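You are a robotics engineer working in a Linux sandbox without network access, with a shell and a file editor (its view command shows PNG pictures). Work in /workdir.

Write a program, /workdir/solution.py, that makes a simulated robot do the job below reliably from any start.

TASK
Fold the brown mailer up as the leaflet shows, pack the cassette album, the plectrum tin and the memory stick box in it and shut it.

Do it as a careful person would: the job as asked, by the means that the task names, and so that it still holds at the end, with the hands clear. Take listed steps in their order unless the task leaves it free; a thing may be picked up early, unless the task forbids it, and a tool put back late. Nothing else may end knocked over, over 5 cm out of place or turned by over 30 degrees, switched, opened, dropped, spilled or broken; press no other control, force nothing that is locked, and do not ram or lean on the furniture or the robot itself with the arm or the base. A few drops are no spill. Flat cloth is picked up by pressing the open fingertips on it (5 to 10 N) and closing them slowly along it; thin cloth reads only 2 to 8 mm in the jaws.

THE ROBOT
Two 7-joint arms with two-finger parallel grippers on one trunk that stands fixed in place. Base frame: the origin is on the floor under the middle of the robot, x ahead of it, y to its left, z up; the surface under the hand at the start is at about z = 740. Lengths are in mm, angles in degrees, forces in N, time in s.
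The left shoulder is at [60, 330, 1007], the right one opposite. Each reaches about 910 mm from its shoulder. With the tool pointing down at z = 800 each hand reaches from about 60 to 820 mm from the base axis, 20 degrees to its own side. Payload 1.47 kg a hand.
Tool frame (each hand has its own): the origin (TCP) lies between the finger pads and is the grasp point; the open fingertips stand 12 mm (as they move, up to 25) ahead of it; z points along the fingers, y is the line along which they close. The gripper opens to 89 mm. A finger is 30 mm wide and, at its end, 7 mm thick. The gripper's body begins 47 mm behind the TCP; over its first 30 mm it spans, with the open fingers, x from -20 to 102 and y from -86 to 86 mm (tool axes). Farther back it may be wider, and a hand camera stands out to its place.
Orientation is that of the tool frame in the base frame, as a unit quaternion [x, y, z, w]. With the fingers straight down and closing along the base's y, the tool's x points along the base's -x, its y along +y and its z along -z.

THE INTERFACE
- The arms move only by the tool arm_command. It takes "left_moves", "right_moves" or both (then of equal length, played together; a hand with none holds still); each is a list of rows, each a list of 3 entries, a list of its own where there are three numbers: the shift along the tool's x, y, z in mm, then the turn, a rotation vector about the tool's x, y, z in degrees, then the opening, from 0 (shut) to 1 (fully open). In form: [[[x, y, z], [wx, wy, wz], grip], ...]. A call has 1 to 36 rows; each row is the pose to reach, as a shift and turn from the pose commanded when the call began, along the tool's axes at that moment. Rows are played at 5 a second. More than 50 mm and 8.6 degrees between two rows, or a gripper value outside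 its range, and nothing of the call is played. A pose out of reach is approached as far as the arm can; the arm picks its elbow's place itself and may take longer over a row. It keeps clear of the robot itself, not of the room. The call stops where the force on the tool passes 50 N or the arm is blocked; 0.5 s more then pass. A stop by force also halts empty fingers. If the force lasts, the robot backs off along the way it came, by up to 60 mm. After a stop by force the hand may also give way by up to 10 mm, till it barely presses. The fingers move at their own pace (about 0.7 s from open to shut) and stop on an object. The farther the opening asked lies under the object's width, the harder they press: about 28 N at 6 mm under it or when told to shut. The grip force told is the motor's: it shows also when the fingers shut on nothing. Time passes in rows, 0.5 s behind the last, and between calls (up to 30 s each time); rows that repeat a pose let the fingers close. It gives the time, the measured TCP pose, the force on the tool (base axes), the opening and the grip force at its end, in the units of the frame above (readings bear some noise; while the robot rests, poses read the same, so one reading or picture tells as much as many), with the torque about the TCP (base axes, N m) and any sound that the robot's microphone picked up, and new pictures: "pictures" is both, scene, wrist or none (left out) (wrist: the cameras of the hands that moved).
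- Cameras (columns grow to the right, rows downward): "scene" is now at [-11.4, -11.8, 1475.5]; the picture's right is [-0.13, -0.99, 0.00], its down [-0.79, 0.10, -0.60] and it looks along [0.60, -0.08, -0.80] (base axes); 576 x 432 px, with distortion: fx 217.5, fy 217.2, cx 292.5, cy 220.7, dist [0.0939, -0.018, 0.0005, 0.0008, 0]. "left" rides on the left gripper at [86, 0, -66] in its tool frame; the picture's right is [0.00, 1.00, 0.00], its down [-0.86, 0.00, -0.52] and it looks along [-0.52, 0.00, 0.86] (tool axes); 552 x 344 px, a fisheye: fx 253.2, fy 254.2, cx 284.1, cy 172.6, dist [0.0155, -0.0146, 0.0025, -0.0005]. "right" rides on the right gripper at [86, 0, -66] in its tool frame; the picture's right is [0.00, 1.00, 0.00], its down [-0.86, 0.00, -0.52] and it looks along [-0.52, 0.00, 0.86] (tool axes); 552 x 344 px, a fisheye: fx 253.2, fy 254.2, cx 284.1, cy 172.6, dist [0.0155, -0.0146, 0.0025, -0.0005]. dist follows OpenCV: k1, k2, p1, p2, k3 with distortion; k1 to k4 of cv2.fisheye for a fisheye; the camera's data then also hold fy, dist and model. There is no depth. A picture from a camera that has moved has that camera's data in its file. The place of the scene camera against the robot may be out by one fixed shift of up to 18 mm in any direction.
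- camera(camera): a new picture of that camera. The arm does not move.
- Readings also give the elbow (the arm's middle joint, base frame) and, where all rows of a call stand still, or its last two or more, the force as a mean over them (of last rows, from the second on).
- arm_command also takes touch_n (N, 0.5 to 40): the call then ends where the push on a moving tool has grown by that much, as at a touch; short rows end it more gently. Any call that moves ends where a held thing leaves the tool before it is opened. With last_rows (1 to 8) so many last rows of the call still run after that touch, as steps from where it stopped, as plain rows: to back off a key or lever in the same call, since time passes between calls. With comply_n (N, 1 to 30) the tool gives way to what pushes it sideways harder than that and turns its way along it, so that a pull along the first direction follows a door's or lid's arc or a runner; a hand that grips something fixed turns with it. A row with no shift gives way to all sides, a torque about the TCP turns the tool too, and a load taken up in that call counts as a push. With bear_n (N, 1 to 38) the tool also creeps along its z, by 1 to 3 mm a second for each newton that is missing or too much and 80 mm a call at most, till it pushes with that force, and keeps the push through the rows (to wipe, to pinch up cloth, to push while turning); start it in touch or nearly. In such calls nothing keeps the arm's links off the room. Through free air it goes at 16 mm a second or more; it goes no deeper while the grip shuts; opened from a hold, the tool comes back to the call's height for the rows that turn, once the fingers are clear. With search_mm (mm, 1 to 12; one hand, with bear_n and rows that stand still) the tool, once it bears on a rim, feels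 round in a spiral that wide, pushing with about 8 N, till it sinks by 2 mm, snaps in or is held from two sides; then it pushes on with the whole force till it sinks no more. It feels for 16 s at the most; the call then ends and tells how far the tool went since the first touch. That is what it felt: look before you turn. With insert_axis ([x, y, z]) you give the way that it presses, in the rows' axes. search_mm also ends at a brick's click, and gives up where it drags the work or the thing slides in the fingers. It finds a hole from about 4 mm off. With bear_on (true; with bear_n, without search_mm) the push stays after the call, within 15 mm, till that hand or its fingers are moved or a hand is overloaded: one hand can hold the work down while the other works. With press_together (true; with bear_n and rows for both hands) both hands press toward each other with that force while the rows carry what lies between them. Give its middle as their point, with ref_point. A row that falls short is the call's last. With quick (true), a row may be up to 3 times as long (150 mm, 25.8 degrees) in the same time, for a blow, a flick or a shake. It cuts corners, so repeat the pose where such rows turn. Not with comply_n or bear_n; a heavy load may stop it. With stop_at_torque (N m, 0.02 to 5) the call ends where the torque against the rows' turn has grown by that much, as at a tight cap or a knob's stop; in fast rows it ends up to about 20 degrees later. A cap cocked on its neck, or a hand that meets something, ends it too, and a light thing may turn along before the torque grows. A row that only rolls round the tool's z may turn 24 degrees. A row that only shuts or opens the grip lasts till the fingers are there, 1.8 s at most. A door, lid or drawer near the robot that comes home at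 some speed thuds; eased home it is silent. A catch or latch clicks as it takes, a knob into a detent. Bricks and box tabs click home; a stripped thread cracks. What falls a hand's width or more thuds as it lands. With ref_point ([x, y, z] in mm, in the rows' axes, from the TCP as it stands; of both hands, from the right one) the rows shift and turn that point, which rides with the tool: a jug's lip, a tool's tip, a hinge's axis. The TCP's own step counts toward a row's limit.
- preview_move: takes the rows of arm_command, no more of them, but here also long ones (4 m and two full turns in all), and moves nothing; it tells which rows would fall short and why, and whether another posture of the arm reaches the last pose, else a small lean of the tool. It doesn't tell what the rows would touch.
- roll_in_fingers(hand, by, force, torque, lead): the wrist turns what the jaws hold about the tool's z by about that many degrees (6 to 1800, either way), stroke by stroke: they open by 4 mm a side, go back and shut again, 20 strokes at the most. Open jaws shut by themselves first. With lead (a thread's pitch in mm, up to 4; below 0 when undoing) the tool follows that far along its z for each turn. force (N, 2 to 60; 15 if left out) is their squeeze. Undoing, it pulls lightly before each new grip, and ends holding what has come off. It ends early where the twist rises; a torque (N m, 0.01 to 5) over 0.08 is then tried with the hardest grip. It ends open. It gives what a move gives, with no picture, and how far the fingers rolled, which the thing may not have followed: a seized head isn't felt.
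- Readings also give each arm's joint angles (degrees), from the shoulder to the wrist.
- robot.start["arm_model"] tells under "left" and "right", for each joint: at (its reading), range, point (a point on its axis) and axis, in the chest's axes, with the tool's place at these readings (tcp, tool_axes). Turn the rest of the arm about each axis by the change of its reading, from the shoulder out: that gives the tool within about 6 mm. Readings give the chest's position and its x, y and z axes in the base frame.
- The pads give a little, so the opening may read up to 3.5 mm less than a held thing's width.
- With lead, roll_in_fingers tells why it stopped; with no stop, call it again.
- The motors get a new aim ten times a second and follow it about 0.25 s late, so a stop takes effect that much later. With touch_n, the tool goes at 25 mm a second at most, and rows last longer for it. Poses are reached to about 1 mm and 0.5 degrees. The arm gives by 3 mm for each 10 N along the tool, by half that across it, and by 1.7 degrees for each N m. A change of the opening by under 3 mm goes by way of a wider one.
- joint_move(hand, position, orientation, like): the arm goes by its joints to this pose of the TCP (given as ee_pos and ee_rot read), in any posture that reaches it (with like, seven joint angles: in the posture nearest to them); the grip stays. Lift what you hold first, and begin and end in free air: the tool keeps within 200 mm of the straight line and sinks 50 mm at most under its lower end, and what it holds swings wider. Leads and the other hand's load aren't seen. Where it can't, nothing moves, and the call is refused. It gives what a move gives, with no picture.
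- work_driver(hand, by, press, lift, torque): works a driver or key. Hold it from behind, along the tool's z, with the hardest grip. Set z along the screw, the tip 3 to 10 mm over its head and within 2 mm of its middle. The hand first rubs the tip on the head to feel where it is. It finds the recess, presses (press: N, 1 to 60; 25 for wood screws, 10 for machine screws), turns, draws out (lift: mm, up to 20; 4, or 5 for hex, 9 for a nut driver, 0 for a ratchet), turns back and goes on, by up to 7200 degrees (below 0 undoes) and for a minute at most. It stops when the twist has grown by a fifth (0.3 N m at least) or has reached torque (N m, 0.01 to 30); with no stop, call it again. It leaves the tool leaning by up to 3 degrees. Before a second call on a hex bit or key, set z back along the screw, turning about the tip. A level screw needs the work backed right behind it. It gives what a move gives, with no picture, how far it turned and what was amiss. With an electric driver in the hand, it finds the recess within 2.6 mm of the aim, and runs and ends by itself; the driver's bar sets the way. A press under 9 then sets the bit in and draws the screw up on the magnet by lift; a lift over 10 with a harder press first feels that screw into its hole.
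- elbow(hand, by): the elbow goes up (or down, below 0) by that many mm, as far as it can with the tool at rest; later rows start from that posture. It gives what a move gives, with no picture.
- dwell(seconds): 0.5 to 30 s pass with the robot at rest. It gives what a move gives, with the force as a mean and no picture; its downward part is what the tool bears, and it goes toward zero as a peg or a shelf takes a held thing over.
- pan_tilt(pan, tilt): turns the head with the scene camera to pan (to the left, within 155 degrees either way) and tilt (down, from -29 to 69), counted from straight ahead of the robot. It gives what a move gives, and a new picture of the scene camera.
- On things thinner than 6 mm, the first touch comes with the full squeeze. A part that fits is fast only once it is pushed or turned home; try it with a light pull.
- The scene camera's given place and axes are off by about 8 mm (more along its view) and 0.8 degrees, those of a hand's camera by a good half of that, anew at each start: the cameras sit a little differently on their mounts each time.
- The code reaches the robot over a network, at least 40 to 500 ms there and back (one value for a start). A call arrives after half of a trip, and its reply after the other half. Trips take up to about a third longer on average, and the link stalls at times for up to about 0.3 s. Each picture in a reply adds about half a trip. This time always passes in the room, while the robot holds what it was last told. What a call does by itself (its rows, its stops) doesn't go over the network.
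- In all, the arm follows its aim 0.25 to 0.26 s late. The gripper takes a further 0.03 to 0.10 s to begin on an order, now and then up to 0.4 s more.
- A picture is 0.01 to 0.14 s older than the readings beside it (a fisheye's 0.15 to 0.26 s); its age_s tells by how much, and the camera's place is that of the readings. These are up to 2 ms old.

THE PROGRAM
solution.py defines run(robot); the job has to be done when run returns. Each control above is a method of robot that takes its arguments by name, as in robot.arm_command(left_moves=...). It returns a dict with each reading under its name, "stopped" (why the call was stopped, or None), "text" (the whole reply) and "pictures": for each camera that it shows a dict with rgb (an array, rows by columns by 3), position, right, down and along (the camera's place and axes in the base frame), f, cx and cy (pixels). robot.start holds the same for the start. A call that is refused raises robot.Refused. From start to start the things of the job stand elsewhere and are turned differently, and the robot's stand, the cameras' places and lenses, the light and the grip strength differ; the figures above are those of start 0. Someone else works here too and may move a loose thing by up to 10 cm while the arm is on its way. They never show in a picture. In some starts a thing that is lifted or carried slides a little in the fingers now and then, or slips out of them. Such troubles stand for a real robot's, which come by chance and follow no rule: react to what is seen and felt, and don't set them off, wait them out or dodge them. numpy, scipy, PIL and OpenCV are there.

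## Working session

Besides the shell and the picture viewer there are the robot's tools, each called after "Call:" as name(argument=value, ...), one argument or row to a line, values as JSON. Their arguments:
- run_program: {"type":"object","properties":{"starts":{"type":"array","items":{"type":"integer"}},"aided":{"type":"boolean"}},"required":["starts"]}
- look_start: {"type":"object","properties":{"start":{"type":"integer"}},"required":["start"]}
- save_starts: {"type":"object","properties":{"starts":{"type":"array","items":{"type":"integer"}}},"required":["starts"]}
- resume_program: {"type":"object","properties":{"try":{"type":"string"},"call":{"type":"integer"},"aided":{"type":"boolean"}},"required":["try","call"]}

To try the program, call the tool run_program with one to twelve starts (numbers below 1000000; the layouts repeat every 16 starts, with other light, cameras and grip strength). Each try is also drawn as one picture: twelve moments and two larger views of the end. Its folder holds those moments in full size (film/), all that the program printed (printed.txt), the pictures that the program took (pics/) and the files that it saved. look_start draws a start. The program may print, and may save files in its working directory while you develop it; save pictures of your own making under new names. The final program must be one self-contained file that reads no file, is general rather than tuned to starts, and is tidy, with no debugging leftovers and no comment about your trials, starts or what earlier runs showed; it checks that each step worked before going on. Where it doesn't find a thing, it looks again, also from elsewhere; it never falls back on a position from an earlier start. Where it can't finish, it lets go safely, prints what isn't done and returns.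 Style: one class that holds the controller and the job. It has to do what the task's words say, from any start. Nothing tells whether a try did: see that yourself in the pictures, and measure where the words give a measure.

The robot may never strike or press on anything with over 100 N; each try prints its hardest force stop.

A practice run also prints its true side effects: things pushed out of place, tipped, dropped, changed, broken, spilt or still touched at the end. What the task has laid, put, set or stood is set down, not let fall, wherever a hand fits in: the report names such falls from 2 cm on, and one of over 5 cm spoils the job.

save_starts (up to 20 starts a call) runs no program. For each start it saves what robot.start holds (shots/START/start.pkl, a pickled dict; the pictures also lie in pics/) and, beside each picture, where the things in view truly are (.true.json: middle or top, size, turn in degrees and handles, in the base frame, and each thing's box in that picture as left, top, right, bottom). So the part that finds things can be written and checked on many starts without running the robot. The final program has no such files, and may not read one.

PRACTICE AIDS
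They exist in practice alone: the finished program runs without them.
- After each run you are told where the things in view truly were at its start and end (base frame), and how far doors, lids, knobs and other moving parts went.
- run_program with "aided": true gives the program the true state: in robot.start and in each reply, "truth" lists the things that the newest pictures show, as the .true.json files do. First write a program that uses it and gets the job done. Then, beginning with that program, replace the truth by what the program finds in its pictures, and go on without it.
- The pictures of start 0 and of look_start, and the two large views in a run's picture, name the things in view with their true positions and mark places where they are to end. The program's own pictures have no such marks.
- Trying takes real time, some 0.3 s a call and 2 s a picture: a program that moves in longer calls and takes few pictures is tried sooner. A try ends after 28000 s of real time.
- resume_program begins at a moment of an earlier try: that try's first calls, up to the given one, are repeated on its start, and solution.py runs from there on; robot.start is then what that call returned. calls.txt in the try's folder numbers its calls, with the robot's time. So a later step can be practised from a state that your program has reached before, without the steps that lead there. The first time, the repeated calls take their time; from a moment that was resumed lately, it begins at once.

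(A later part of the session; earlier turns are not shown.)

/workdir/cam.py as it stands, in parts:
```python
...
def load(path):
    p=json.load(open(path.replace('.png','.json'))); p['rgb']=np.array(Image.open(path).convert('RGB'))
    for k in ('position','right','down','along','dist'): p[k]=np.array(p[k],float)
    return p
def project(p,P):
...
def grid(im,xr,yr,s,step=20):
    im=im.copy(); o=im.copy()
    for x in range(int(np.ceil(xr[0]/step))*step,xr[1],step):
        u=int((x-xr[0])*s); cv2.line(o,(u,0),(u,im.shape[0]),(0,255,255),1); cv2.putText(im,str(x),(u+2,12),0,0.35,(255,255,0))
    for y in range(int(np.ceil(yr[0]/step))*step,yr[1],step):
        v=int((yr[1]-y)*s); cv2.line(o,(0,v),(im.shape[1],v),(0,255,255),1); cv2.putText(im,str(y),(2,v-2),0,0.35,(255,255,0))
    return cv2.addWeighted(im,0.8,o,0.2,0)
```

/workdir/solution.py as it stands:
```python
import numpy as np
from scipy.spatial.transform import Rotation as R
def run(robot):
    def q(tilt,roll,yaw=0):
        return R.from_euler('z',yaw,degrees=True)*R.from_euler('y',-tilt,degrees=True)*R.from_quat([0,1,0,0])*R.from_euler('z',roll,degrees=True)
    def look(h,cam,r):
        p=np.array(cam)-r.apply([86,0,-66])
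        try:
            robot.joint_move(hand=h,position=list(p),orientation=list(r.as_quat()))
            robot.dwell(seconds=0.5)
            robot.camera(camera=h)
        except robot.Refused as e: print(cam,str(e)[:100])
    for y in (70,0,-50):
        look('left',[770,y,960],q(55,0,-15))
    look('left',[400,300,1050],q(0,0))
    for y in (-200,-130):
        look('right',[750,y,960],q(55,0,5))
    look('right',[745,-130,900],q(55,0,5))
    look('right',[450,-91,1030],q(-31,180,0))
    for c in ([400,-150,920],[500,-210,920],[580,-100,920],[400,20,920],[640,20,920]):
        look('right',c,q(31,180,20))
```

View /workdir/v/a.png

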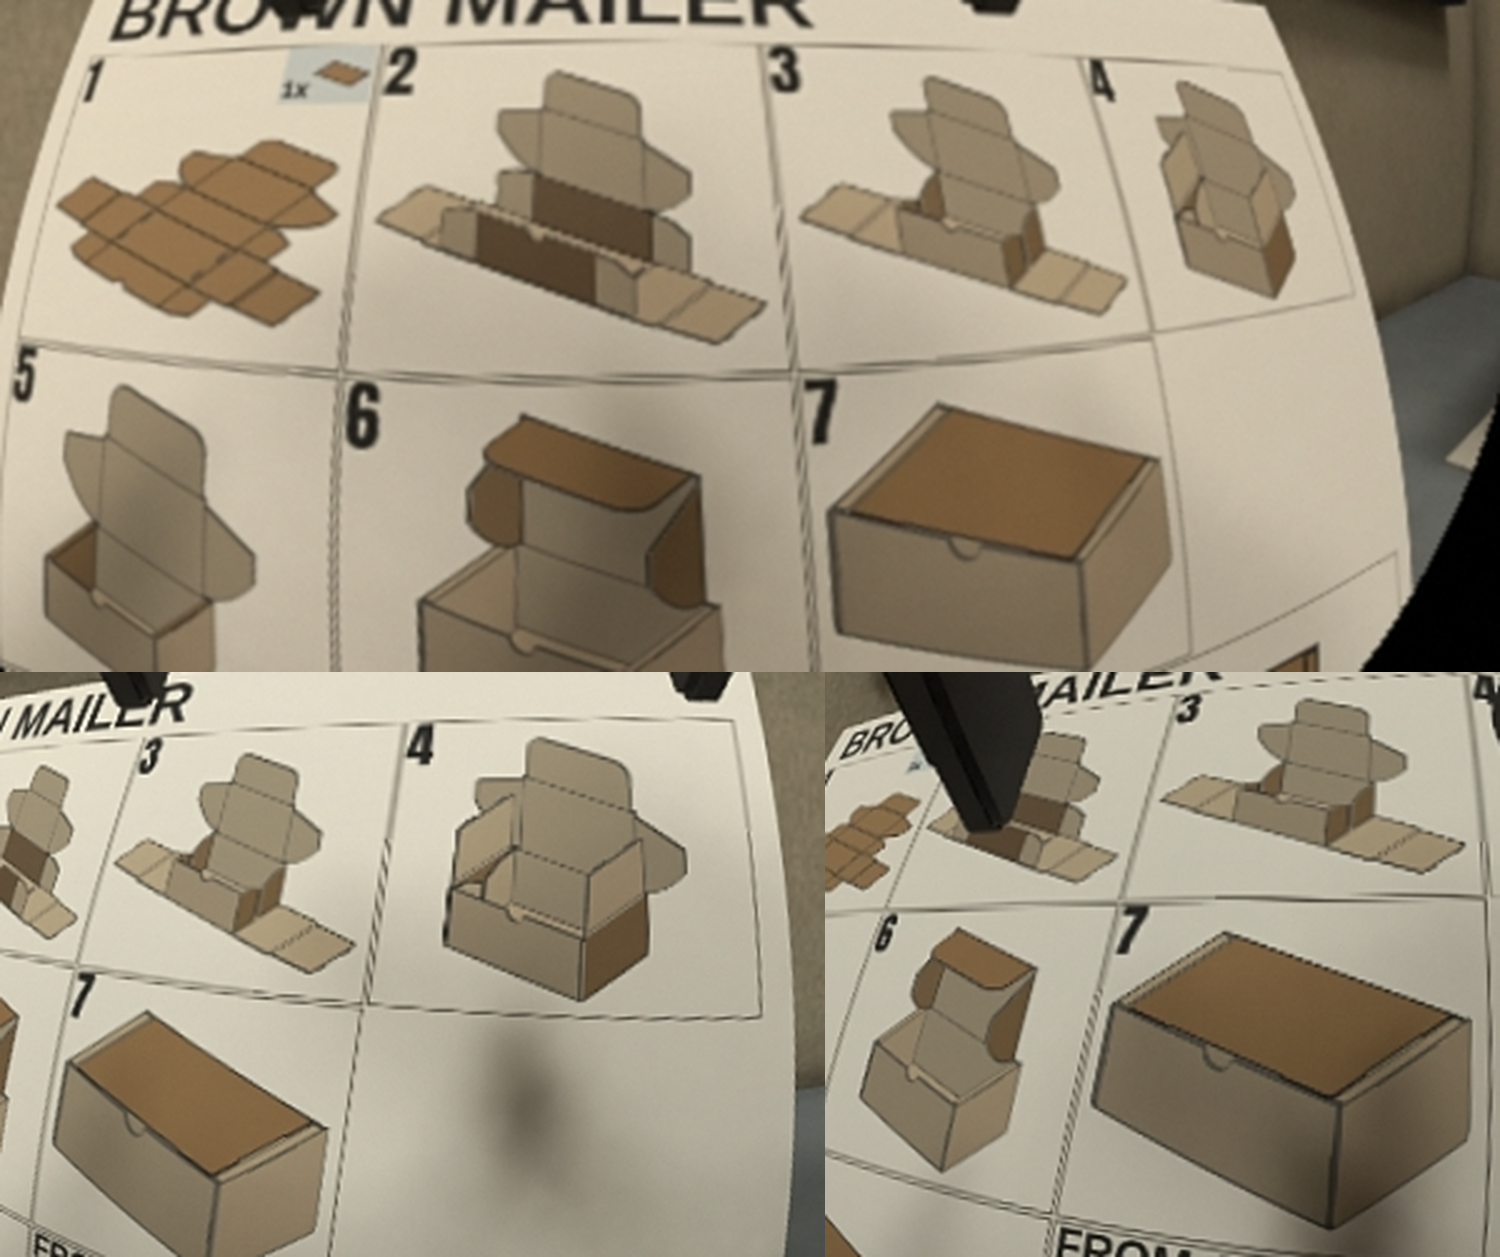

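View /workdir/v/b.png

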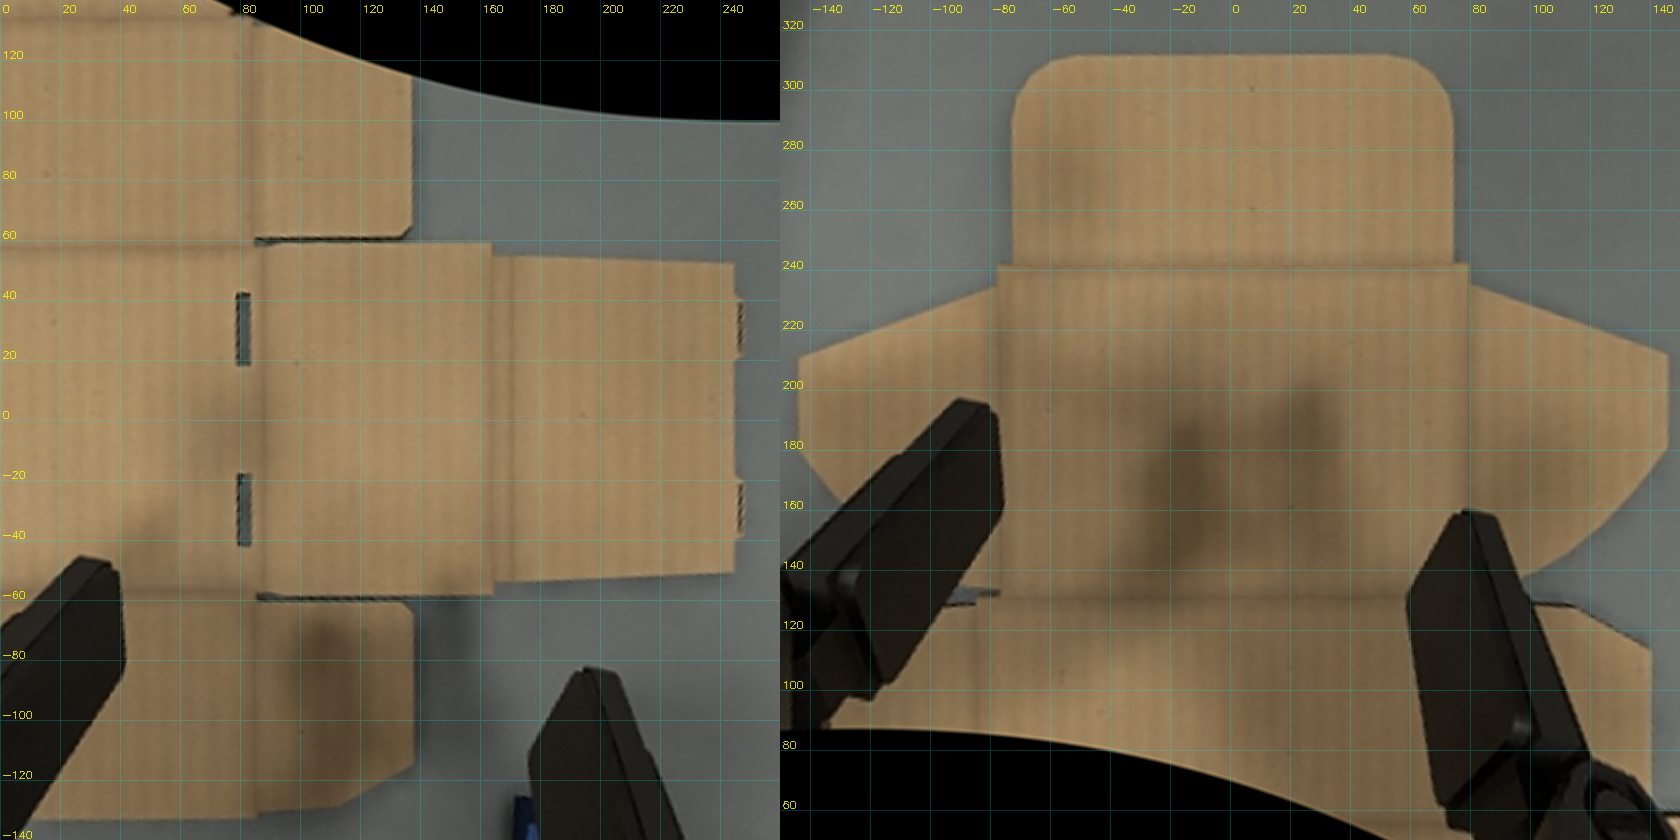

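```bash
cd /workdir; cat > lib.py <<'E'
import numpy as np
from scipy.spatial.transform import Rotation as Rot
np.set_printoptions(precision=1,suppress=True,linewidth=200)
def unit(v):
    v=np.asarray(v,float); return v/np.linalg.norm(v)
def pose(p,R):
    T=np.eye(4); T[:3,:3]=R; T[:3,3]=p; return T
def axes(z,x):
    z=unit(z); x=np.asarray(x,float); x=unit(x-z*(x@z)); return np.column_stack([x,np.cross(z,x),z])
def rot(ax,deg):
    return Rot.from_rotvec(unit(ax)*np.radians(deg)).as_matrix()
def ahead(o):
    return np.sqrt(55**2-(o/2-9)**2)-29.9
def sd(a): return np.sin(np.radians(a))
def cd(a): return np.cos(np.radians(a))
class Bot:
    def __init__(s,robot):
        s.r=robot; s.last=robot.start; s.cmd={}; s.grip={}; s.n=0
        for h in ('left','right'):
            s.cmd[h]=s.meas(h); s.grip[h]=min(89,s.last[h+'_opening'])
            if s.grip[h]<2: s.grip[h]=0
            if s.grip[h]>87: s.grip[h]=89
        s.M=np.eye(4); s.truth={}; s.note(robot.start)
    def note(s,r):
        s.last=r
        for t in r.get('truth',[]) or []: s.truth[t['name'].replace('brown mailer ','')]=t
    def true_frame(s):
        t=s.truth['brown mailer']; s.M=pose([t['centre'][0],t['centre'][1],740],rot([0,0,1],t['yaw']))
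    def meas(s,h):
        return pose(s.last[h+'_ee_pos'],Rot.from_quat(s.last[h+'_ee_rot']).as_matrix())
    def force(s,h): return s.M[:3,:3].T@np.array(s.last[h+'_force'])
    def tip(s,p,R,o=0,off=(0,0,0)):
        "TCP pose in base frame for fingertip point p (mailer frame)"
        return s.M@pose(np.asarray(p,float)-R@(np.array([0,0,ahead(o)])+off),R)
    def where(s,h,off=(0,0,0)):
        T=np.linalg.inv(s.M)@s.meas(h); return T[:3,3]+T[:3,:3]@(np.array([0,0,ahead(max(0,s.last[h+'_opening']))])+off)
    def jm(s,h,T,like=None):
        kw={} if like is None else dict(like=list(like))
        s.note(s.r.joint_move(hand=h,position=list(T[:3,3]),orientation=list(Rot.from_matrix(T[:3,:3]).as_quat()),**kw)); s.n+=1
        s.cmd[h]=T.copy()
    def go(s,step=30,turn=7,hold=0,**kw):
        "left=[(T,grip)...], right=[...] played together"
        paths={h:[w if isinstance(w,tuple) else (w,None) for w in kw.pop(h)] for h in ('left','right') if h in kw}
        n=max(len(p) for p in paths.values())
        rows={h:[] for h in paths}; cur={h:(s.cmd[h],s.grip[h]) for h in paths}
        for i in range(n):
            k=1; seg={}
            for h,p in paths.items():
                T,g=p[min(i,len(p)-1)]; A,g0=cur[h]
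                T=A if T is None else T; g=g0 if g is None else g
                rv=Rot.from_matrix(A[:3,:3].T@T[:3,:3]).as_rotvec()
                k=max(k,int(np.ceil(np.linalg.norm(T[:3,3]-A[:3,3])/step)),int(np.ceil(np.degrees(np.linalg.norm(rv))/turn)))
                seg[h]=(A,T,rv,g0,g); cur[h]=(T,g)
            for h,(A,T,rv,g0,g) in seg.items():
                for j in range(1,k+1):
                    f=j/k; rows[h].append((pose(A[:3,3]+f*(T[:3,3]-A[:3,3]),A[:3,:3]@Rot.from_rotvec(rv*f).as_matrix()),g0+f*(g-g0)))
        for h in rows: rows[h]+=[rows[h][-1]]*hold
        N=len(next(iter(rows.values()))); pics=kw.pop('pictures',None)
        for a in range(0,N,36):
            args=dict(kw)
            for h in rows:
                Ci=np.linalg.inv(s.cmd[h]); out=[]
                for T,g in rows[h][a:a+36]:
                    D=Ci@T; out.append([[float(x) for x in D[:3,3]],[float(x) for x in Rot.from_matrix(D[:3,:3]).as_rotvec(degrees=True)],float(np.clip(g/89,0,1))])
                args[h+'_moves']=out
            if pics and a+36>=N: args['pictures']=pics
            r=s.r.arm_command(**args); s.note(r); s.n+=1
            for h in rows: s.cmd[h],s.grip[h]=rows[h][a:a+36][-1]
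            if r['stopped'] or 'bear_n' in kw or 'comply_n' in kw:
                for h in rows: s.cmd[h]=s.meas(h)
            if r['stopped']:
                if 'touch_n' not in kw: print('STOP',s.n,r['stopped'])
                break
        return r
    def shifted(s,h,d):
        T=s.cmd[h].copy(); T[:3,3]+=s.M[:3,:3]@np.asarray(d,float); return T
    def angles(s,tag='',cam='scene'):
        s.truth={}; s.note(s.r.camera(camera=cam)); s.n+=1
        m=s.truth.get('brown mailer',{})
        print(s.n,tag,'t=%.0f'%s.last['t'],m.get('centre'),m.get('yaw'),m.get('tilt'),{''.join(w[0] for w in k.split()):t['now'] for k,t in sorted(s.truth.items()) if 'now' in t and abs(t['now'])>0.6})
    def say(s,h,tag=''):
        print(s.n,tag,h[0],s.where(h),'F',s.force(h),'o',s.last[h+'_opening'],(s.last['stopped'] or '')[:30])
E
cat > mk.sh <<'E'
#!/bin/bash
cat lib.py "$1" > solution.py; python3 -m py_compile solution.py
E
chmod +x mk.sh
cat > e1.py <<'E'
def run(robot):
    b=Bot(robot)
    def cam(h,c,along,down):
        al=unit(along); dn=unit(np.array(down)-al*(al@np.array(down)))
        C=np.column_stack([np.cross(dn,al),dn,al])
        Ct=np.column_stack([[0,1,0],[-0.857,0,-0.515],[-0.515,0,0.857]])
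        R=C@Ct.T; R=axes(R[:,2],R[:,0])
        return pose(np.array(c)-R@[86,0,-66],R)
    b.jm('left',pose([400,300,1000],axes([0,0,-1],[-1,0,0])))
    b.jm('right',pose([420,-60,950],axes([0,0,-1],[-1,0,0])))
    b.jm('left',cam('left',[390,200,1000],[0,-1,0],[0,0,1]))
    b.go(right=[(None,0)],hold=4); robot.camera(camera='left')
    b.go(right=[(None,89)],hold=4); robot.camera(camera='left')
    b.go(right=[pose([400,-60,950],axes([0,0,-1],[0,-1,0]))],hold=2); robot.camera(camera='left')
    b.go(right=[(None,42)],hold=4); robot.camera(camera='left')
    b.go(right=[(None,0)],hold=4); r=robot.camera(camera='left')
    print(b.last['text'][:600])
E
./mk.sh e1.py
```

```text
(no output)
```

Call:
run_program(
  starts=[1],
)

```text
start 1: the program ran to its end; ended at 25 s after 13 calls; force stops 0; side effects: none; picture: runs/005_start1/film.png
truly, at the start (base frame, mm): brown mailer middle [440.0, -29.0, 741.0], turned -99.0 degrees; cassette album middle [639.0, 195.0, 774.0], turned -32.0 degrees; brown mailer inside top [444.0, -30.0, 743.0], turned -99.0 degrees; plectrum tin middle [521.0, -358.0, 748.0], turned 122.0 degrees; memory stick box middle [392.0, -361.0, 748.0], turned 141.0 degrees; brown mailer right inner wall middle [408.0, -234.0, 741.0], turned to 0.0 degrees (shut 90.0, open 0.0); brown mailer right wall top middle [414.0, -194.0, 741.0], turned to 0.0 degrees (shut 90.0, open 0.0); brown mailer right outer wall middle [421.0, -154.0, 741.0], turned to -0.0 degrees (shut 90.0, open 0.0); brown mailer right back ear middle [515.0, -153.0, 741.0], turned to 0.0 degrees (shut 90.0, open 0.0); brown mailer left front ear middle [365.0, 94.0, 741.0], turned to -0.0 degrees (shut 90.0, open 0.0); brown mailer right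 front ear middle [332.0, -124.0, 741.0], turned to -0.0 degrees (shut 90.0, open 0.0); brown mailer left outer wall middle [459.0, 95.0, 741.0], turned to -0.0 degrees (shut 90.0, open 0.0); brown mailer front wall middle [347.0, -15.0, 741.0], turned to -0.0 degrees (shut 90.0, open 0.0); brown mailer left wall top middle [466.0, 135.0, 741.0], turned to 0.0 degrees (shut 90.0, open 0.0); green-dot piano key middle [370.0, -441.0, 748.0], turned -88.0 degrees; brown mailer right lid wing middle [608.0, -162.0, 741.0], turned to 0.0 degrees (shut 90.0, open 0.0)
truly, at the end (base frame, mm): brown mailer middle [440.0, -29.0, 741.0], turned -99.0 degrees; cassette album middle [639.0, 195.0, 774.0], turned -32.0 degrees; brown mailer inside top [444.0, -30.0, 743.0], turned -99.0 degrees; plectrum tin middle [521.0, -358.0, 748.0], turned 122.0 degrees; memory stick box middle [392.0, -361.0, 748.0], turned 141.0 degrees; brown mailer front wall middle [347.0, -15.0, 741.0], turned to -0.0 degrees (shut 90.0, open 0.0); brown mailer right front ear middle [332.0, -124.0, 741.0], turned to -0.0 degrees (shut 90.0, open 0.0); brown mailer right outer wall middle [421.0, -154.0, 741.0], turned to -0.0 degrees (shut 90.0, open 0.0); brown mailer back wall middle [533.0, -44.0, 741.0], turned to -0.0 degrees (shut 90.0, open 0.0); brown mailer right wall top middle [414.0, -194.0, 741.0], turned to 0.0 degrees (shut 90.0, open 0.0); brown mailer right back ear middle [515.0, -153.0, 741.0], turned to 0.0 degrees (shut 90.0, open 0.0); brown mailer left front ear middle [365.0, 94.0, 741.0], turned to -0.0 degrees (shut 90.0, open 0.0); brown mailer left outer wall middle [459.0, 95.0, 741.0], turned to -0.0 degrees (shut 90.0, open 0.0); brown mailer right inner wall middle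 [408.0, -234.0, 741.0], turned to 0.0 degrees (shut 90.0, open 0.0); brown mailer left back ear middle [548.0, 65.0, 741.0], turned to 0.0 degrees (shut 90.0, open 0.0); brown mailer left wall top middle [466.0, 135.0, 741.0], turned to 0.0 degrees (shut 90.0, open 0.0)
truly, parts that move: brown mailer right inner wall turns from 90 (shut) to 0 (open) degrees: 0 at the start, 0 to 0 on the way, 0 at the end; brown mailer right wall top turns from 90 (shut) to 0 (open) degrees: 0 at the start, 0 to 0 on the way, 0 at the end; brown mailer right outer wall turns from 90 (shut) to 0 (open) degrees: -0 at the start, -0 to -0 on the way, -0 at the end; brown mailer right back ear turns from 90 (shut) to 0 (open) degrees: 0 at the start, 0 to 0 on the way, 0 at the end; brown mailer left front ear turns from 90 (shut) to 0 (open) degrees: -0 at the start, -0 to -0 on the way, -0 at the end; brown mailer right front ear turns from 90 (shut) to 0 (open) degrees: -0 at the start, -0 to -0 on the way, -0 at the end; brown mailer left outer wall turns from 90 (shut) to 0 (open) degrees: -0 at the start, -0 to -0 on the way, -0 at the end; brown mailer front wall turns from 90 (shut) to 0 (open) degrees: -0 at the start, -0 to -0 on the way, -0 at the end
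t: 24.3
left_ee_pos: [389.9, 99.0, 1039.7]
left_ee_rot: [0.615, 0.615, -0.35, 0.348]
left_force: [0.3, 0.1, 1.3]
left_mean force: [0.06, -0.08, 0.08]
left_wrist_torque: [0.01, 0.0, -0.01]
left_opening: 89.0
left_grasp_force: 0.1
left_joint angles: [-2.6, -24.5, 8.5, 143.9, 67.8, 73.0, 65.4]
left_elbow: [-12.5, 320.2, 1295.4]
right_ee_pos: [400.5, -59.6, 949.5]
right_ee_rot: [-0.707, 0.708, -0.001, 0.001]
right_force: [0.4, 0.4, 0.7]
right_mean force: [-0.21, 0.35, -0.1]
right_wrist_torque: [0.02, 0.02, 0.03]
right_opening: 0.0
right_grasp_force: 23.4
right_joint angles: [166.0, -111.2, -44.1,
```

```bash
cd /workdir; cat > g.py <<'E'
from cam import *
import glob
d=sorted(glob.glob('runs/*'))[-1]
fs=sorted(glob.glob(d+'/pics/*left.png'))[1:]
out=[]
for i,f in enumerate(fs):
    p=load(f); s=2.5; xr=(-110,110); yr=(-190,40)
    xs=np.arange(xr[0],xr[1],1/s); ys=np.arange(yr[1],yr[0],-1/s); X,Y=np.meshgrid(xs,ys)
    P=np.stack([(420 if i<2 else 400)-X,np.full_like(X,-60),950-Y],-1)
    uv=project(p,P).astype(np.float32); im=cv2.remap(p['rgb'],uv[...,0],uv[...,1],cv2.INTER_CUBIC)
    im=(255*(im/255.)**0.5).astype(np.uint8)
    out.append(grid(im,xr,yr,s))
out.append(out[0]*0)
Image.fromarray(np.vstack([np.hstack(out[:3]),np.hstack(out[3:6])])).save('v/a.png')
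E
python3 g.py
```

```text
(no output)
```

View /workdir/v/a.png

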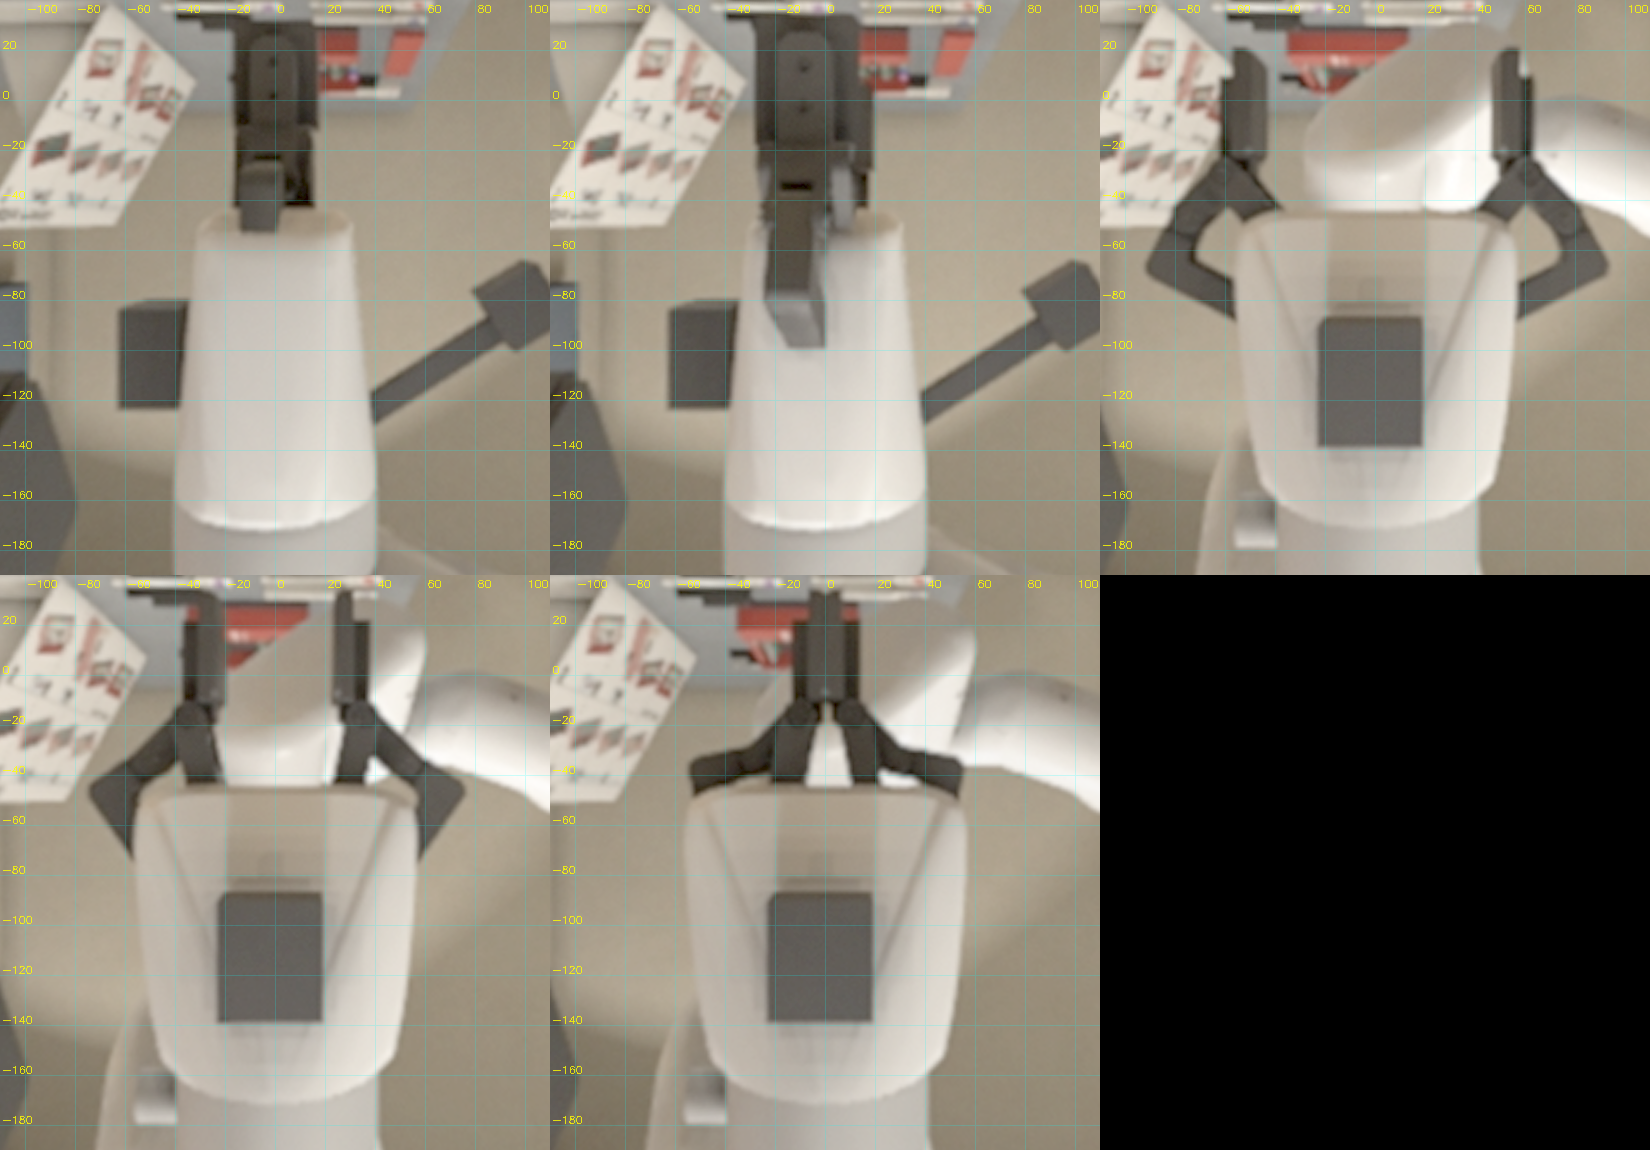

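```bash
cd /workdir; cat > e2.py <<'E'
def run(robot):
    b=Bot(robot); b.true_frame()
    RL=axes([0.5,0,-0.866],[0,-1,0]); RR=axes([0,0,-1],[1,0,0])
    b.go(left=[(b.tip([-30,0,150],RL),0)],right=[(b.tip([165,-88,150],RR),0)],step=45,turn=8)
    b.go(left=[b.tip([-30,0,15],RL)],right=[b.tip([165,-88,10],RR)])
    b.go(left=[b.shifted('left',[0,0,-20])],touch_n=12,step=3); b.say('left','hold')
    b.go(right=[b.shifted('right',[0,0,-20])],touch_n=2,step=1.5); b.say('right','table'); print(b.last['text'][:300])
    b.go(right=[b.shifted('right',[0,0,0.7])],hold=2); b.say('right','up'); b.say('left')
    b.go(right=[b.shifted('right',[-25,0,0])],touch_n=4,step=1.5); b.say('right','edge')
    p=b.where('right'); T0=b.cmd['right'].copy()
    def at(d):
        T=T0.copy(); T[:3,3]+=b.M[:3,:3]@np.array(d,float); return T
    for a in (3,8,15,22):
        b.go(right=[at([-0.5-52*(1-cd(a)),0,52*sd(a)])],step=2); b.say('right','arc%d'%a)
    b.angles('lifted')
    def push(a,r=38):
        # inner lower corner of the finger on the underside of the ear
        return b.tip([85+r*cd(a)+1.5*sd(a)+15,-88,1.5+r*sd(a)-1.5*cd(a)],RR)
    b.go(right=[b.tip([145,-88,8],RR)],step=5); b.say('right','under')
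    b.go(right=[b.tip([137,-88,8],RR)],step=5,hold=2); b.say('right','under'); b.angles('45')
    b.go(right=[b.tip([160,-88,8],RR)],step=8); b.angles('rel')
    b.go(right=[b.tip([140,-88,3],RR),b.tip([120,-88,15],RR),push(90)],step=8,hold=3); b.say('right','90'); b.angles('90')
    b.go(right=[b.tip([160,-88,30],RR)],step=8); b.angles('rel')
    for A in (120,150,170):
        b.go(right=[b.tip([140,-88,10],RR),b.tip([120,-88,25],RR)]+[push(a) for a in range(90,A+1,10)],step=8,hold=3); b.say('right',str(A)); print(b.last['right_mean force']); b.angles(str(A))
        b.go(right=[push(a) for a in range(A,89,-10)]+[b.tip([160,-88,30],RR)],step=8); b.angles('rel')
    robot.dwell(seconds=30); b.angles('30s')
E
./mk.sh e2.py
```

```text
(no output)
```

Call:
run_program(
  starts=[1],
  aided=true,
)

```text
start 1: the program crashed; ended at 23 s after 11 calls; force stops 0; side effects: order box is still touched; picture: runs/006_start1/film.png
truly, at the start (base frame, mm): brown mailer middle [440.0, -29.0, 741.0], turned -99.0 degrees; cassette album middle [639.0, 195.0, 774.0], turned -32.0 degrees; brown mailer inside top [444.0, -30.0, 743.0], turned -99.0 degrees; plectrum tin middle [521.0, -358.0, 748.0], turned 122.0 degrees; memory stick box middle [392.0, -361.0, 748.0], turned 141.0 degrees; brown mailer right inner wall middle [408.0, -234.0, 741.0], turned to 0.0 degrees (shut 90.0, open 0.0); brown mailer right wall top middle [414.0, -194.0, 741.0], turned to 0.0 degrees (shut 90.0, open 0.0); brown mailer right outer wall middle [421.0, -154.0, 741.0], turned to -0.0 degrees (shut 90.0, open 0.0); brown mailer right back ear middle [515.0, -153.0, 741.0], turned to 0.0 degrees (shut 90.0, open 0.0); brown mailer left front ear middle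 [365.0, 94.0, 741.0], turned to -0.0 degrees (shut 90.0, open 0.0); brown mailer right front ear middle [332.0, -124.0, 741.0], turned to -0.0 degrees (shut 90.0, open 0.0); brown mailer left outer wall middle [459.0, 95.0, 741.0], turned to -0.0 degrees (shut 90.0, open 0.0); brown mailer front wall middle [347.0, -15.0, 741.0], turned to -0.0 degrees (shut 90.0, open 0.0); brown mailer left wall top middle [466.0, 135.0, 741.0], turned to 0.0 degrees (shut 90.0, open 0.0); green-dot piano key middle [370.0, -441.0, 748.0], turned -88.0 degrees; brown mailer right lid wing middle [608.0, -162.0, 741.0], turned to 0.0 degrees (shut 90.0, open 0.0)
truly, at the end (base frame, mm): brown mailer middle [444.0, -21.0, 741.0], turned -101.0 degrees; cassette album middle [639.0, 195.0, 774.0], turned -32.0 degrees; brown mailer inside top [448.0, -22.0, 743.0], turned -101.0 degrees; plectrum tin middle [521.0, -358.0, 748.0], turned 122.0 degrees; memory stick box middle [392.0, -361.0, 748.0], turned 141.0 degrees; brown mailer right front ear middle [331.0, -111.0, 742.0], turned to 1.3 degrees (shut 90.0, open 0.0); brown mailer left outer wall middle [468.0, 103.0, 741.0], turned to 0.0 degrees (shut 90.0, open 0.0); brown mailer right wall top middle [411.0, -185.0, 741.0], turned to -0.0 degrees (shut 90.0, open 0.0); brown mailer right outer wall middle [419.0, -145.0, 741.0], turned to 0.0 degrees (shut 90.0, open 0.0); brown mailer front wall middle [352.0, -3.0, 742.0], turned to 0.0 degrees (shut 90.0, open 0.0); brown mailer back wall middle [536.0, -39.0, 741.0], turned to -0.0 degrees (shut 90.0, open 0.0); brown mailer right inner wall middle [403.0, -224.0, 741.0], turned to 0.0 degrees (shut 90.0, open 0.0); brown mailer left front ear middle [375.0, 105.0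, 742.0], turned to 0.0 degrees (shut 90.0, open 0.0); brown mailer left back ear middle [556.0, 69.0, 742.0], turned to 0.0 degrees (shut 90.0, open 0.0); brown mailer left wall top middle [476.0, 143.0, 742.0], turned to 0.0 degrees (shut 90.0, open 0.0); brown mailer left inner wall middle [484.0, 182.0, 742.0], turned to -0.0 degrees (shut 90.0, open 0.0)
truly, parts that move: brown mailer right inner wall turns from 90 (shut) to 0 (open) degrees: 0 at the start, 0 to 0 on the way, 0 at the end; brown mailer right wall top turns from 90 (shut) to 0 (open) degrees: 0 at the start, 0 to 0 on the way, -0 at the end; brown mailer right outer wall turns from 90 (shut) to 0 (open) degrees: -0 at the start, -0 to -0 on the way, 0 at the end; brown mailer right back ear turns from 90 (shut) to 0 (open) degrees: 0 at the start, 0 to 0 on the way, 0 at the end; brown mailer left front ear turns from 90 (shut) to 0 (open) degrees: -0 at the start, -0 to -0 on the way, 0 at the end; brown mailer right front ear turns from 90 (shut) to 0 (open) degrees: -0 at the start, -0 to 1.3 on the way, 1.3 at the end; brown mailer left outer wall turns from 90 (shut) to 0 (open) degrees: -0 at the start, -0 to -0 on the way, 0 at the end; brown mailer front wall turns from 90 (shut) to 0 (open) degrees: -0 at the start, -0 to -0 on the way, 0 at the end
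3 hold l [-31.8   0.8   4.9] F [-1.2 -0.5  3. ] o 0.0 stopped in row 7 (left hand): 
4 table r [166.4 -88.9   0.1] F [-0.6  1.   0. ] o 0.0 stopped in row 9 (right hand):
t: 12.0
left_ee_pos: [447.6, 14.2, 766.2]
left_ee_rot: [0.075, 0.963, -0.258, -0.02]
left_force: [-0.9, -0.9, 1.2]
left_wrist_torque: [0.0, -0.02, -0.01]
left_opening: 0.0
left_grasp_force: 22.8
left_joint angles: [148.4, -46.3, -121.1, 131.2, -28.2, 18.2, -146.4]
left_elbow: [280.0, 411.6, 1189.5]

5 up r [166.2 -89.    0.1] F [0.6 0.3 0.8] o 0.0 
5  l [-31.7   0.8   5.2] F [-0.3 -0.8  0.7] o 0.0 
6 edge r [141.6 -88.    0.3] F [ 1.2 -0.4 -0.5] o 0.0 
7 arc3 r [140.2 -88.1   2.5] F [0.3 0.1 0.1] o 0.0 
8 arc8 r [140.9 -88.    6.9] F [-0.   0.2 -0.2] o 0.0 
9 arc15 r [139.9 -89.3  13.5] F [ 0.5 -0.3 -0.6] o 0.0 
10 arc22 r [137.2 -88.6  20. ] F [0.1 0.2 0. ] o 0.0 
Traceback (most recent call last):
  File "solution.py", line 97, in run
    b.angles('lifted')
    ~~~~~~~~^^^^^^^^^^
  File "solution.py", line 80, in angles
    print(s.n,tag,'t=%.0f'%s.last['t'],m.get('centre'),m.get('yaw'),m.get('tilt'),{''.join(w[0] for w in k.split()):t['now'] for k,t in sorted(s.truth.items()) if 'now' in t and abs(t['now'])>0.6})
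                           ~~~~~~^^^^^
KeyError: 't'
```

```bash
cd /workdir; python3 - <<'E'
s=open('lib.py').read()
s=s.replace("        s.last=r\n","        if 't' in r: s.last=r\n")
open('lib.py','w').write(s)
s=open('e2.py').read()
s=s.replace("b.go(left=[b.shifted('left',[0,0,-20])],touch_n=12,step=3); b.say('left','hold')","b.go(left=[b.shifted('left',[0,0,-20])],touch_n=4,step=3); b.say('left','hold'); print(b.last['stopped'],b.last['text'][-200:]); b.go(left=[None],hold=5,bear_n=20,bear_on=True); b.say('left','bear'); print(b.last['text'][-200:])")
s=s.replace("print(b.last['text'][:300])","")
open('e2.py','w').write(s)
E
./mk.sh e2.py
```

```text
(no output)
```

Call:
run_program(
  starts=[1],
  aided=true,
)

```text
start 1: the program ran to its end; ended at 92 s after 35 calls; force stops 0; side effects: order box is still touched; picture: runs/007_start1/film.png
truly, at the start (base frame, mm): brown mailer middle [440.0, -29.0, 741.0], turned -99.0 degrees; cassette album middle [639.0, 195.0, 774.0], turned -32.0 degrees; brown mailer inside top [444.0, -30.0, 743.0], turned -99.0 degrees; plectrum tin middle [521.0, -358.0, 748.0], turned 122.0 degrees; memory stick box middle [392.0, -361.0, 748.0], turned 141.0 degrees; brown mailer right inner wall middle [408.0, -234.0, 741.0], turned to 0.0 degrees (shut 90.0, open 0.0); brown mailer right wall top middle [414.0, -194.0, 741.0], turned to 0.0 degrees (shut 90.0, open 0.0); brown mailer right outer wall middle [421.0, -154.0, 741.0], turned to -0.0 degrees (shut 90.0, open 0.0); brown mailer right back ear middle [515.0, -153.0, 741.0], turned to 0.0 degrees (shut 90.0, open 0.0); brown mailer left front ear middle [365.0, 94.0, 741.0], turned to -0.0 degrees (shut 90.0, open 0.0); brown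 mailer right front ear middle [332.0, -124.0, 741.0], turned to -0.0 degrees (shut 90.0, open 0.0); brown mailer left outer wall middle [459.0, 95.0, 741.0], turned to -0.0 degrees (shut 90.0, open 0.0); brown mailer front wall middle [347.0, -15.0, 741.0], turned to -0.0 degrees (shut 90.0, open 0.0); brown mailer left wall top middle [466.0, 135.0, 741.0], turned to 0.0 degrees (shut 90.0, open 0.0); green-dot piano key middle [370.0, -441.0, 748.0], turned -88.0 degrees; brown mailer right lid wing middle [608.0, -162.0, 741.0], turned to 0.0 degrees (shut 90.0, open 0.0)
truly, at the end (base frame, mm): brown mailer middle [442.0, -35.0, 741.0], turned -99.0 degrees; cassette album middle [639.0, 195.0, 774.0], turned -32.0 degrees; brown mailer inside top [446.0, -35.0, 743.0], turned -99.0 degrees; plectrum tin middle [521.0, -358.0, 748.0], turned 122.0 degrees; memory stick box middle [392.0, -361.0, 748.0], turned 141.0 degrees; brown mailer right front ear middle [334.0, -129.0, 742.0], turned to 0.0 degrees (shut 90.0, open 0.0); brown mailer left outer wall middle [461.0, 90.0, 742.0], turned to 0.0 degrees (shut 90.0, open 0.0); brown mailer back wall middle [535.0, -49.0, 741.0], turned to 0.0 degrees (shut 90.0, open 0.0); brown mailer front wall middle [349.0, -20.0, 742.0], turned to 0.0 degrees (shut 90.0, open 0.0); brown mailer right wall top middle [416.0, -200.0, 742.0], turned to -0.0 degrees (shut 90.0, open 0.0); brown mailer right outer wall middle [423.0, -159.0, 741.0], turned to 0.0 degrees (shut 90.0, open 0.0); brown mailer left back ear middle [550.0, 60.0, 742.0], turned to 0.0 degrees (shut 90.0, open 0.0); brown mailer left front ear middle [367.0, 88.0, 742.0], turned to 0.0 degrees (shut 90.0, open 0.0); brown mailer right inner wall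 middle [410.0, -239.0, 742.0], turned to -0.0 degrees (shut 90.0, open 0.0); brown mailer left wall top middle [467.0, 130.0, 742.0], turned to -0.0 degrees (shut 90.0, open 0.0); brown mailer left inner wall middle [473.0, 170.0, 742.0], turned to -0.0 degrees (shut 90.0, open 0.0)
truly, parts that move: brown mailer right inner wall turns from 90 (shut) to 0 (open) degrees: 0 at the start, 0 to 0 on the way, -0 at the end; brown mailer right wall top turns from 90 (shut) to 0 (open) degrees: 0 at the start, 0 to 0 on the way, -0 at the end; brown mailer right outer wall turns from 90 (shut) to 0 (open) degrees: -0 at the start, -0 to -0 on the way, 0 at the end; brown mailer right back ear turns from 90 (shut) to 0 (open) degrees: 0 at the start, 0 to 0 on the way, 0 at the end; brown mailer left front ear turns from 90 (shut) to 0 (open) degrees: -0 at the start, -0 to -0 on the way, 0 at the end; brown mailer right front ear turns from 90 (shut) to 0 (open) degrees: -0 at the start, -0 to -0 on the way, 0 at the end; brown mailer left outer wall turns from 90 (shut) to 0 (open) degrees: -0 at the start, -0 to -0 on the way, 0 at the end; brown mailer front wall turns from 90 (shut) to 0 (open) degrees: -0 at the start, -0 to -0 on the way, 0 at the end
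3 hold l [-31.4   0.5   5.1] F [-0.8  0.1  0.9] o 0.0 stopped in row 6 (left hand): 
stopped in row 6 (left hand): the force on the tool changed by as much as was asked; the commanded pose now lies on the row's line, as far along as the tool got 0.0, 1.0]]
head pan, tilt: [-7.1, 53.7]
stopped in row 6 (left hand): the force on the tool changed by as much as was asked; the commanded pose now lies on the row's line, as far along as the tool got
4 bear l [-28.1   2.7   3.6] F [-6.5 -3.8 18.3] o 0.0 
joints allow a turn about the tool's z of: [50.0, -360.0]
chest position: [-0.4, 0.0, 1007.1]
chest axes: [[1.0, 0.0, 0.0003], [0.0, 1.0, -0.0002], [-0.0003, 0.0002, 1.0]]
head pan, tilt: [-7.1, 53.7]
5 table r [166.2 -89.    0.1] F [-0.2  0.4 -0.1] o 0.0 stopped in row 9 (right hand):
6 up r [166.  -89.1   0.2] F [0.1 0.9 0.6] o 0.0 
6  l [-27.9   2.8   3.6] F [-6.1 -4.1 17.6] o 0.0 
7 edge r [161.8 -87.9   0. ] F [0.3 0.5 0.3] o 0.0 stopped in row 5 (right hand):
8 arc3 r [160.2 -88.8   2.8] F [0.1 0.8 1.2] o 0.0 
9 arc8 r [160.4 -89.2   7. ] F [0.1 0.2 0.2] o 0.0 
10 arc15 r [159.  -89.5  12.6] F [-0.1  0.1 -0.8] o 0.0 
11 arc22 r [156.7 -88.7  20.3] F [-0.2 -0.7  1.1] o 0.0 
12 lifted t=22 [442.0, -34.0, 741.0] -99.0 0 {}
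13 under r [143.6 -88.8   8.2] F [0.3 0.7 0.4] o 0.0 
14 under r [136.1 -88.4   7.6] F [-0.3  0.4  0.2] o 0.0 
15 45 t=26 [442.0, -34.0, 741.0] -99.0 0 {}
17 rel t=27 [442.0, -34.0, 741.0] -99.0 0 {}
18 90 r [100.6 -90.2  39.2] F [-0.3  0.2  0.9] o 0.0 
19 90 t=31 [442.0, -34.0, 741.0] -99.0 0 {}
21 rel t=33 [442.0, -34.0, 741.0] -99.0 0 {}
22 120 r [ 81.5 -89.2  35.8] F [-0.4 -0.2  0.5] o 0.0 
[0.05, 0.4, 0.06]
23 120 t=38 [442.0, -34.0, 741.0] -99.0 0 {}
25 rel t=41 [442.0, -34.0, 741.0] -99.0 0 {}
26 150 r [ 66.1 -88.3  22.6] F [-0.   0.8  0.1] o 0.0 
[0.03, 0.08, 0.06]
27 150 t=46 [442.0, -34.0, 741.0] -99.0 0 {}
29 rel t=50 [442.0, -34.0, 741.0] -99.0 0 {}
30 170 r [ 62.4 -88.7   9.2] F [-0.7  0.3 -0.3] o 0.0 
[-0.18, -0.3, 0.09]
31 170 t=56 [442.0, -34.0, 741.0] -99.0 0 {}
33 rel t=60 [442.0, -34.0, 741.0] -99.0 0 {}
34 30s t=60 [442.0, -35.0, 741.0] -99.0 0 {}
```

```bash
cd /workdir; cat >> lib.py <<'E'
    def axis(s,h,d):
        return [float(x) for x in s.cmd[h][:3,:3].T@s.M[:3,:3]@unit(d)]
E
cat > e2.py <<'E'
def run(robot):
    b=Bot(robot); b.true_frame()
    RL=axes([0.5,0,-0.866],[0,-1,0]); RR=axes([0,0,-1],[1,0,0])
    b.go(left=[(b.tip([-30,0,150],RL),0)],right=[(b.tip([165,-88,150],RR),0)],step=45,turn=8)
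    b.go(left=[b.tip([-30,0,10],RL)],right=[b.tip([160,-88,6],RR)])
    try:
        b.go(left=[None],hold=8,bear_n=20,bear_on=True,insert_axis=b.axis('left',[0,0,-1])); b.say('left','bear')
    except robot.Refused as e:
        print(e); return
    b.go(right=[b.shifted('right',[0,0,-20])],touch_n=2,step=1); b.say('right','table')
    b.go(right=[b.shifted('right',[0,0,0.7])],hold=2); b.say('right','up'); b.say('left')
    b.go(right=[None],hold=8,bear_n=5,insert_axis=b.axis('right',[-1,0,0])); b.say('right','edge')
    b.go(right=[b.shifted('right',[0,0,18])],step=1.5,bear_n=5,insert_axis=b.axis('right',[-1,0,0])); b.say('right','arc')
    b.angles('lifted')
    def push(a,r=38):
        return b.tip([85+r*cd(a)+1.5*sd(a)+15,-88,1.5+r*sd(a)-1.5*cd(a)],RR)
    b.go(right=[b.tip([147,-88,8],RR)],step=5); b.say('right','under')
    b.go(right=[b.tip([137,-88,8],RR)],step=5,hold=2); b.say('right','under'); b.angles('45')
    if b.truth['right front ear']['now']<10: return
    b.go(right=[b.tip([160,-88,8],RR)],step=8); b.angles('rel')
    b.go(right=[b.tip([140,-88,3],RR),b.tip([120,-88,15],RR),push(90)],step=8,hold=3); b.say('right','90'); print(b.last['right_mean force']); b.angles('90')
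    b.go(right=[b.tip([160,-88,30],RR)],step=8); b.angles('rel')
    for A in (120,150,170):
        b.go(right=[b.tip([140,-88,10],RR),b.tip([120,-88,25],RR)]+[push(a) for a in range(90,A+1,10)],step=8,hold=3); b.say('right',str(A)); print(b.last['right_mean force']); b.angles(str(A))
        b.go(right=[push(a) for a in range(A,89,-10)]+[b.tip([160,-88,30],RR)],step=8); b.angles('rel')
    robot.dwell(seconds=30); b.angles('30s')
E
./mk.sh e2.py
```

```text
(no output)
```

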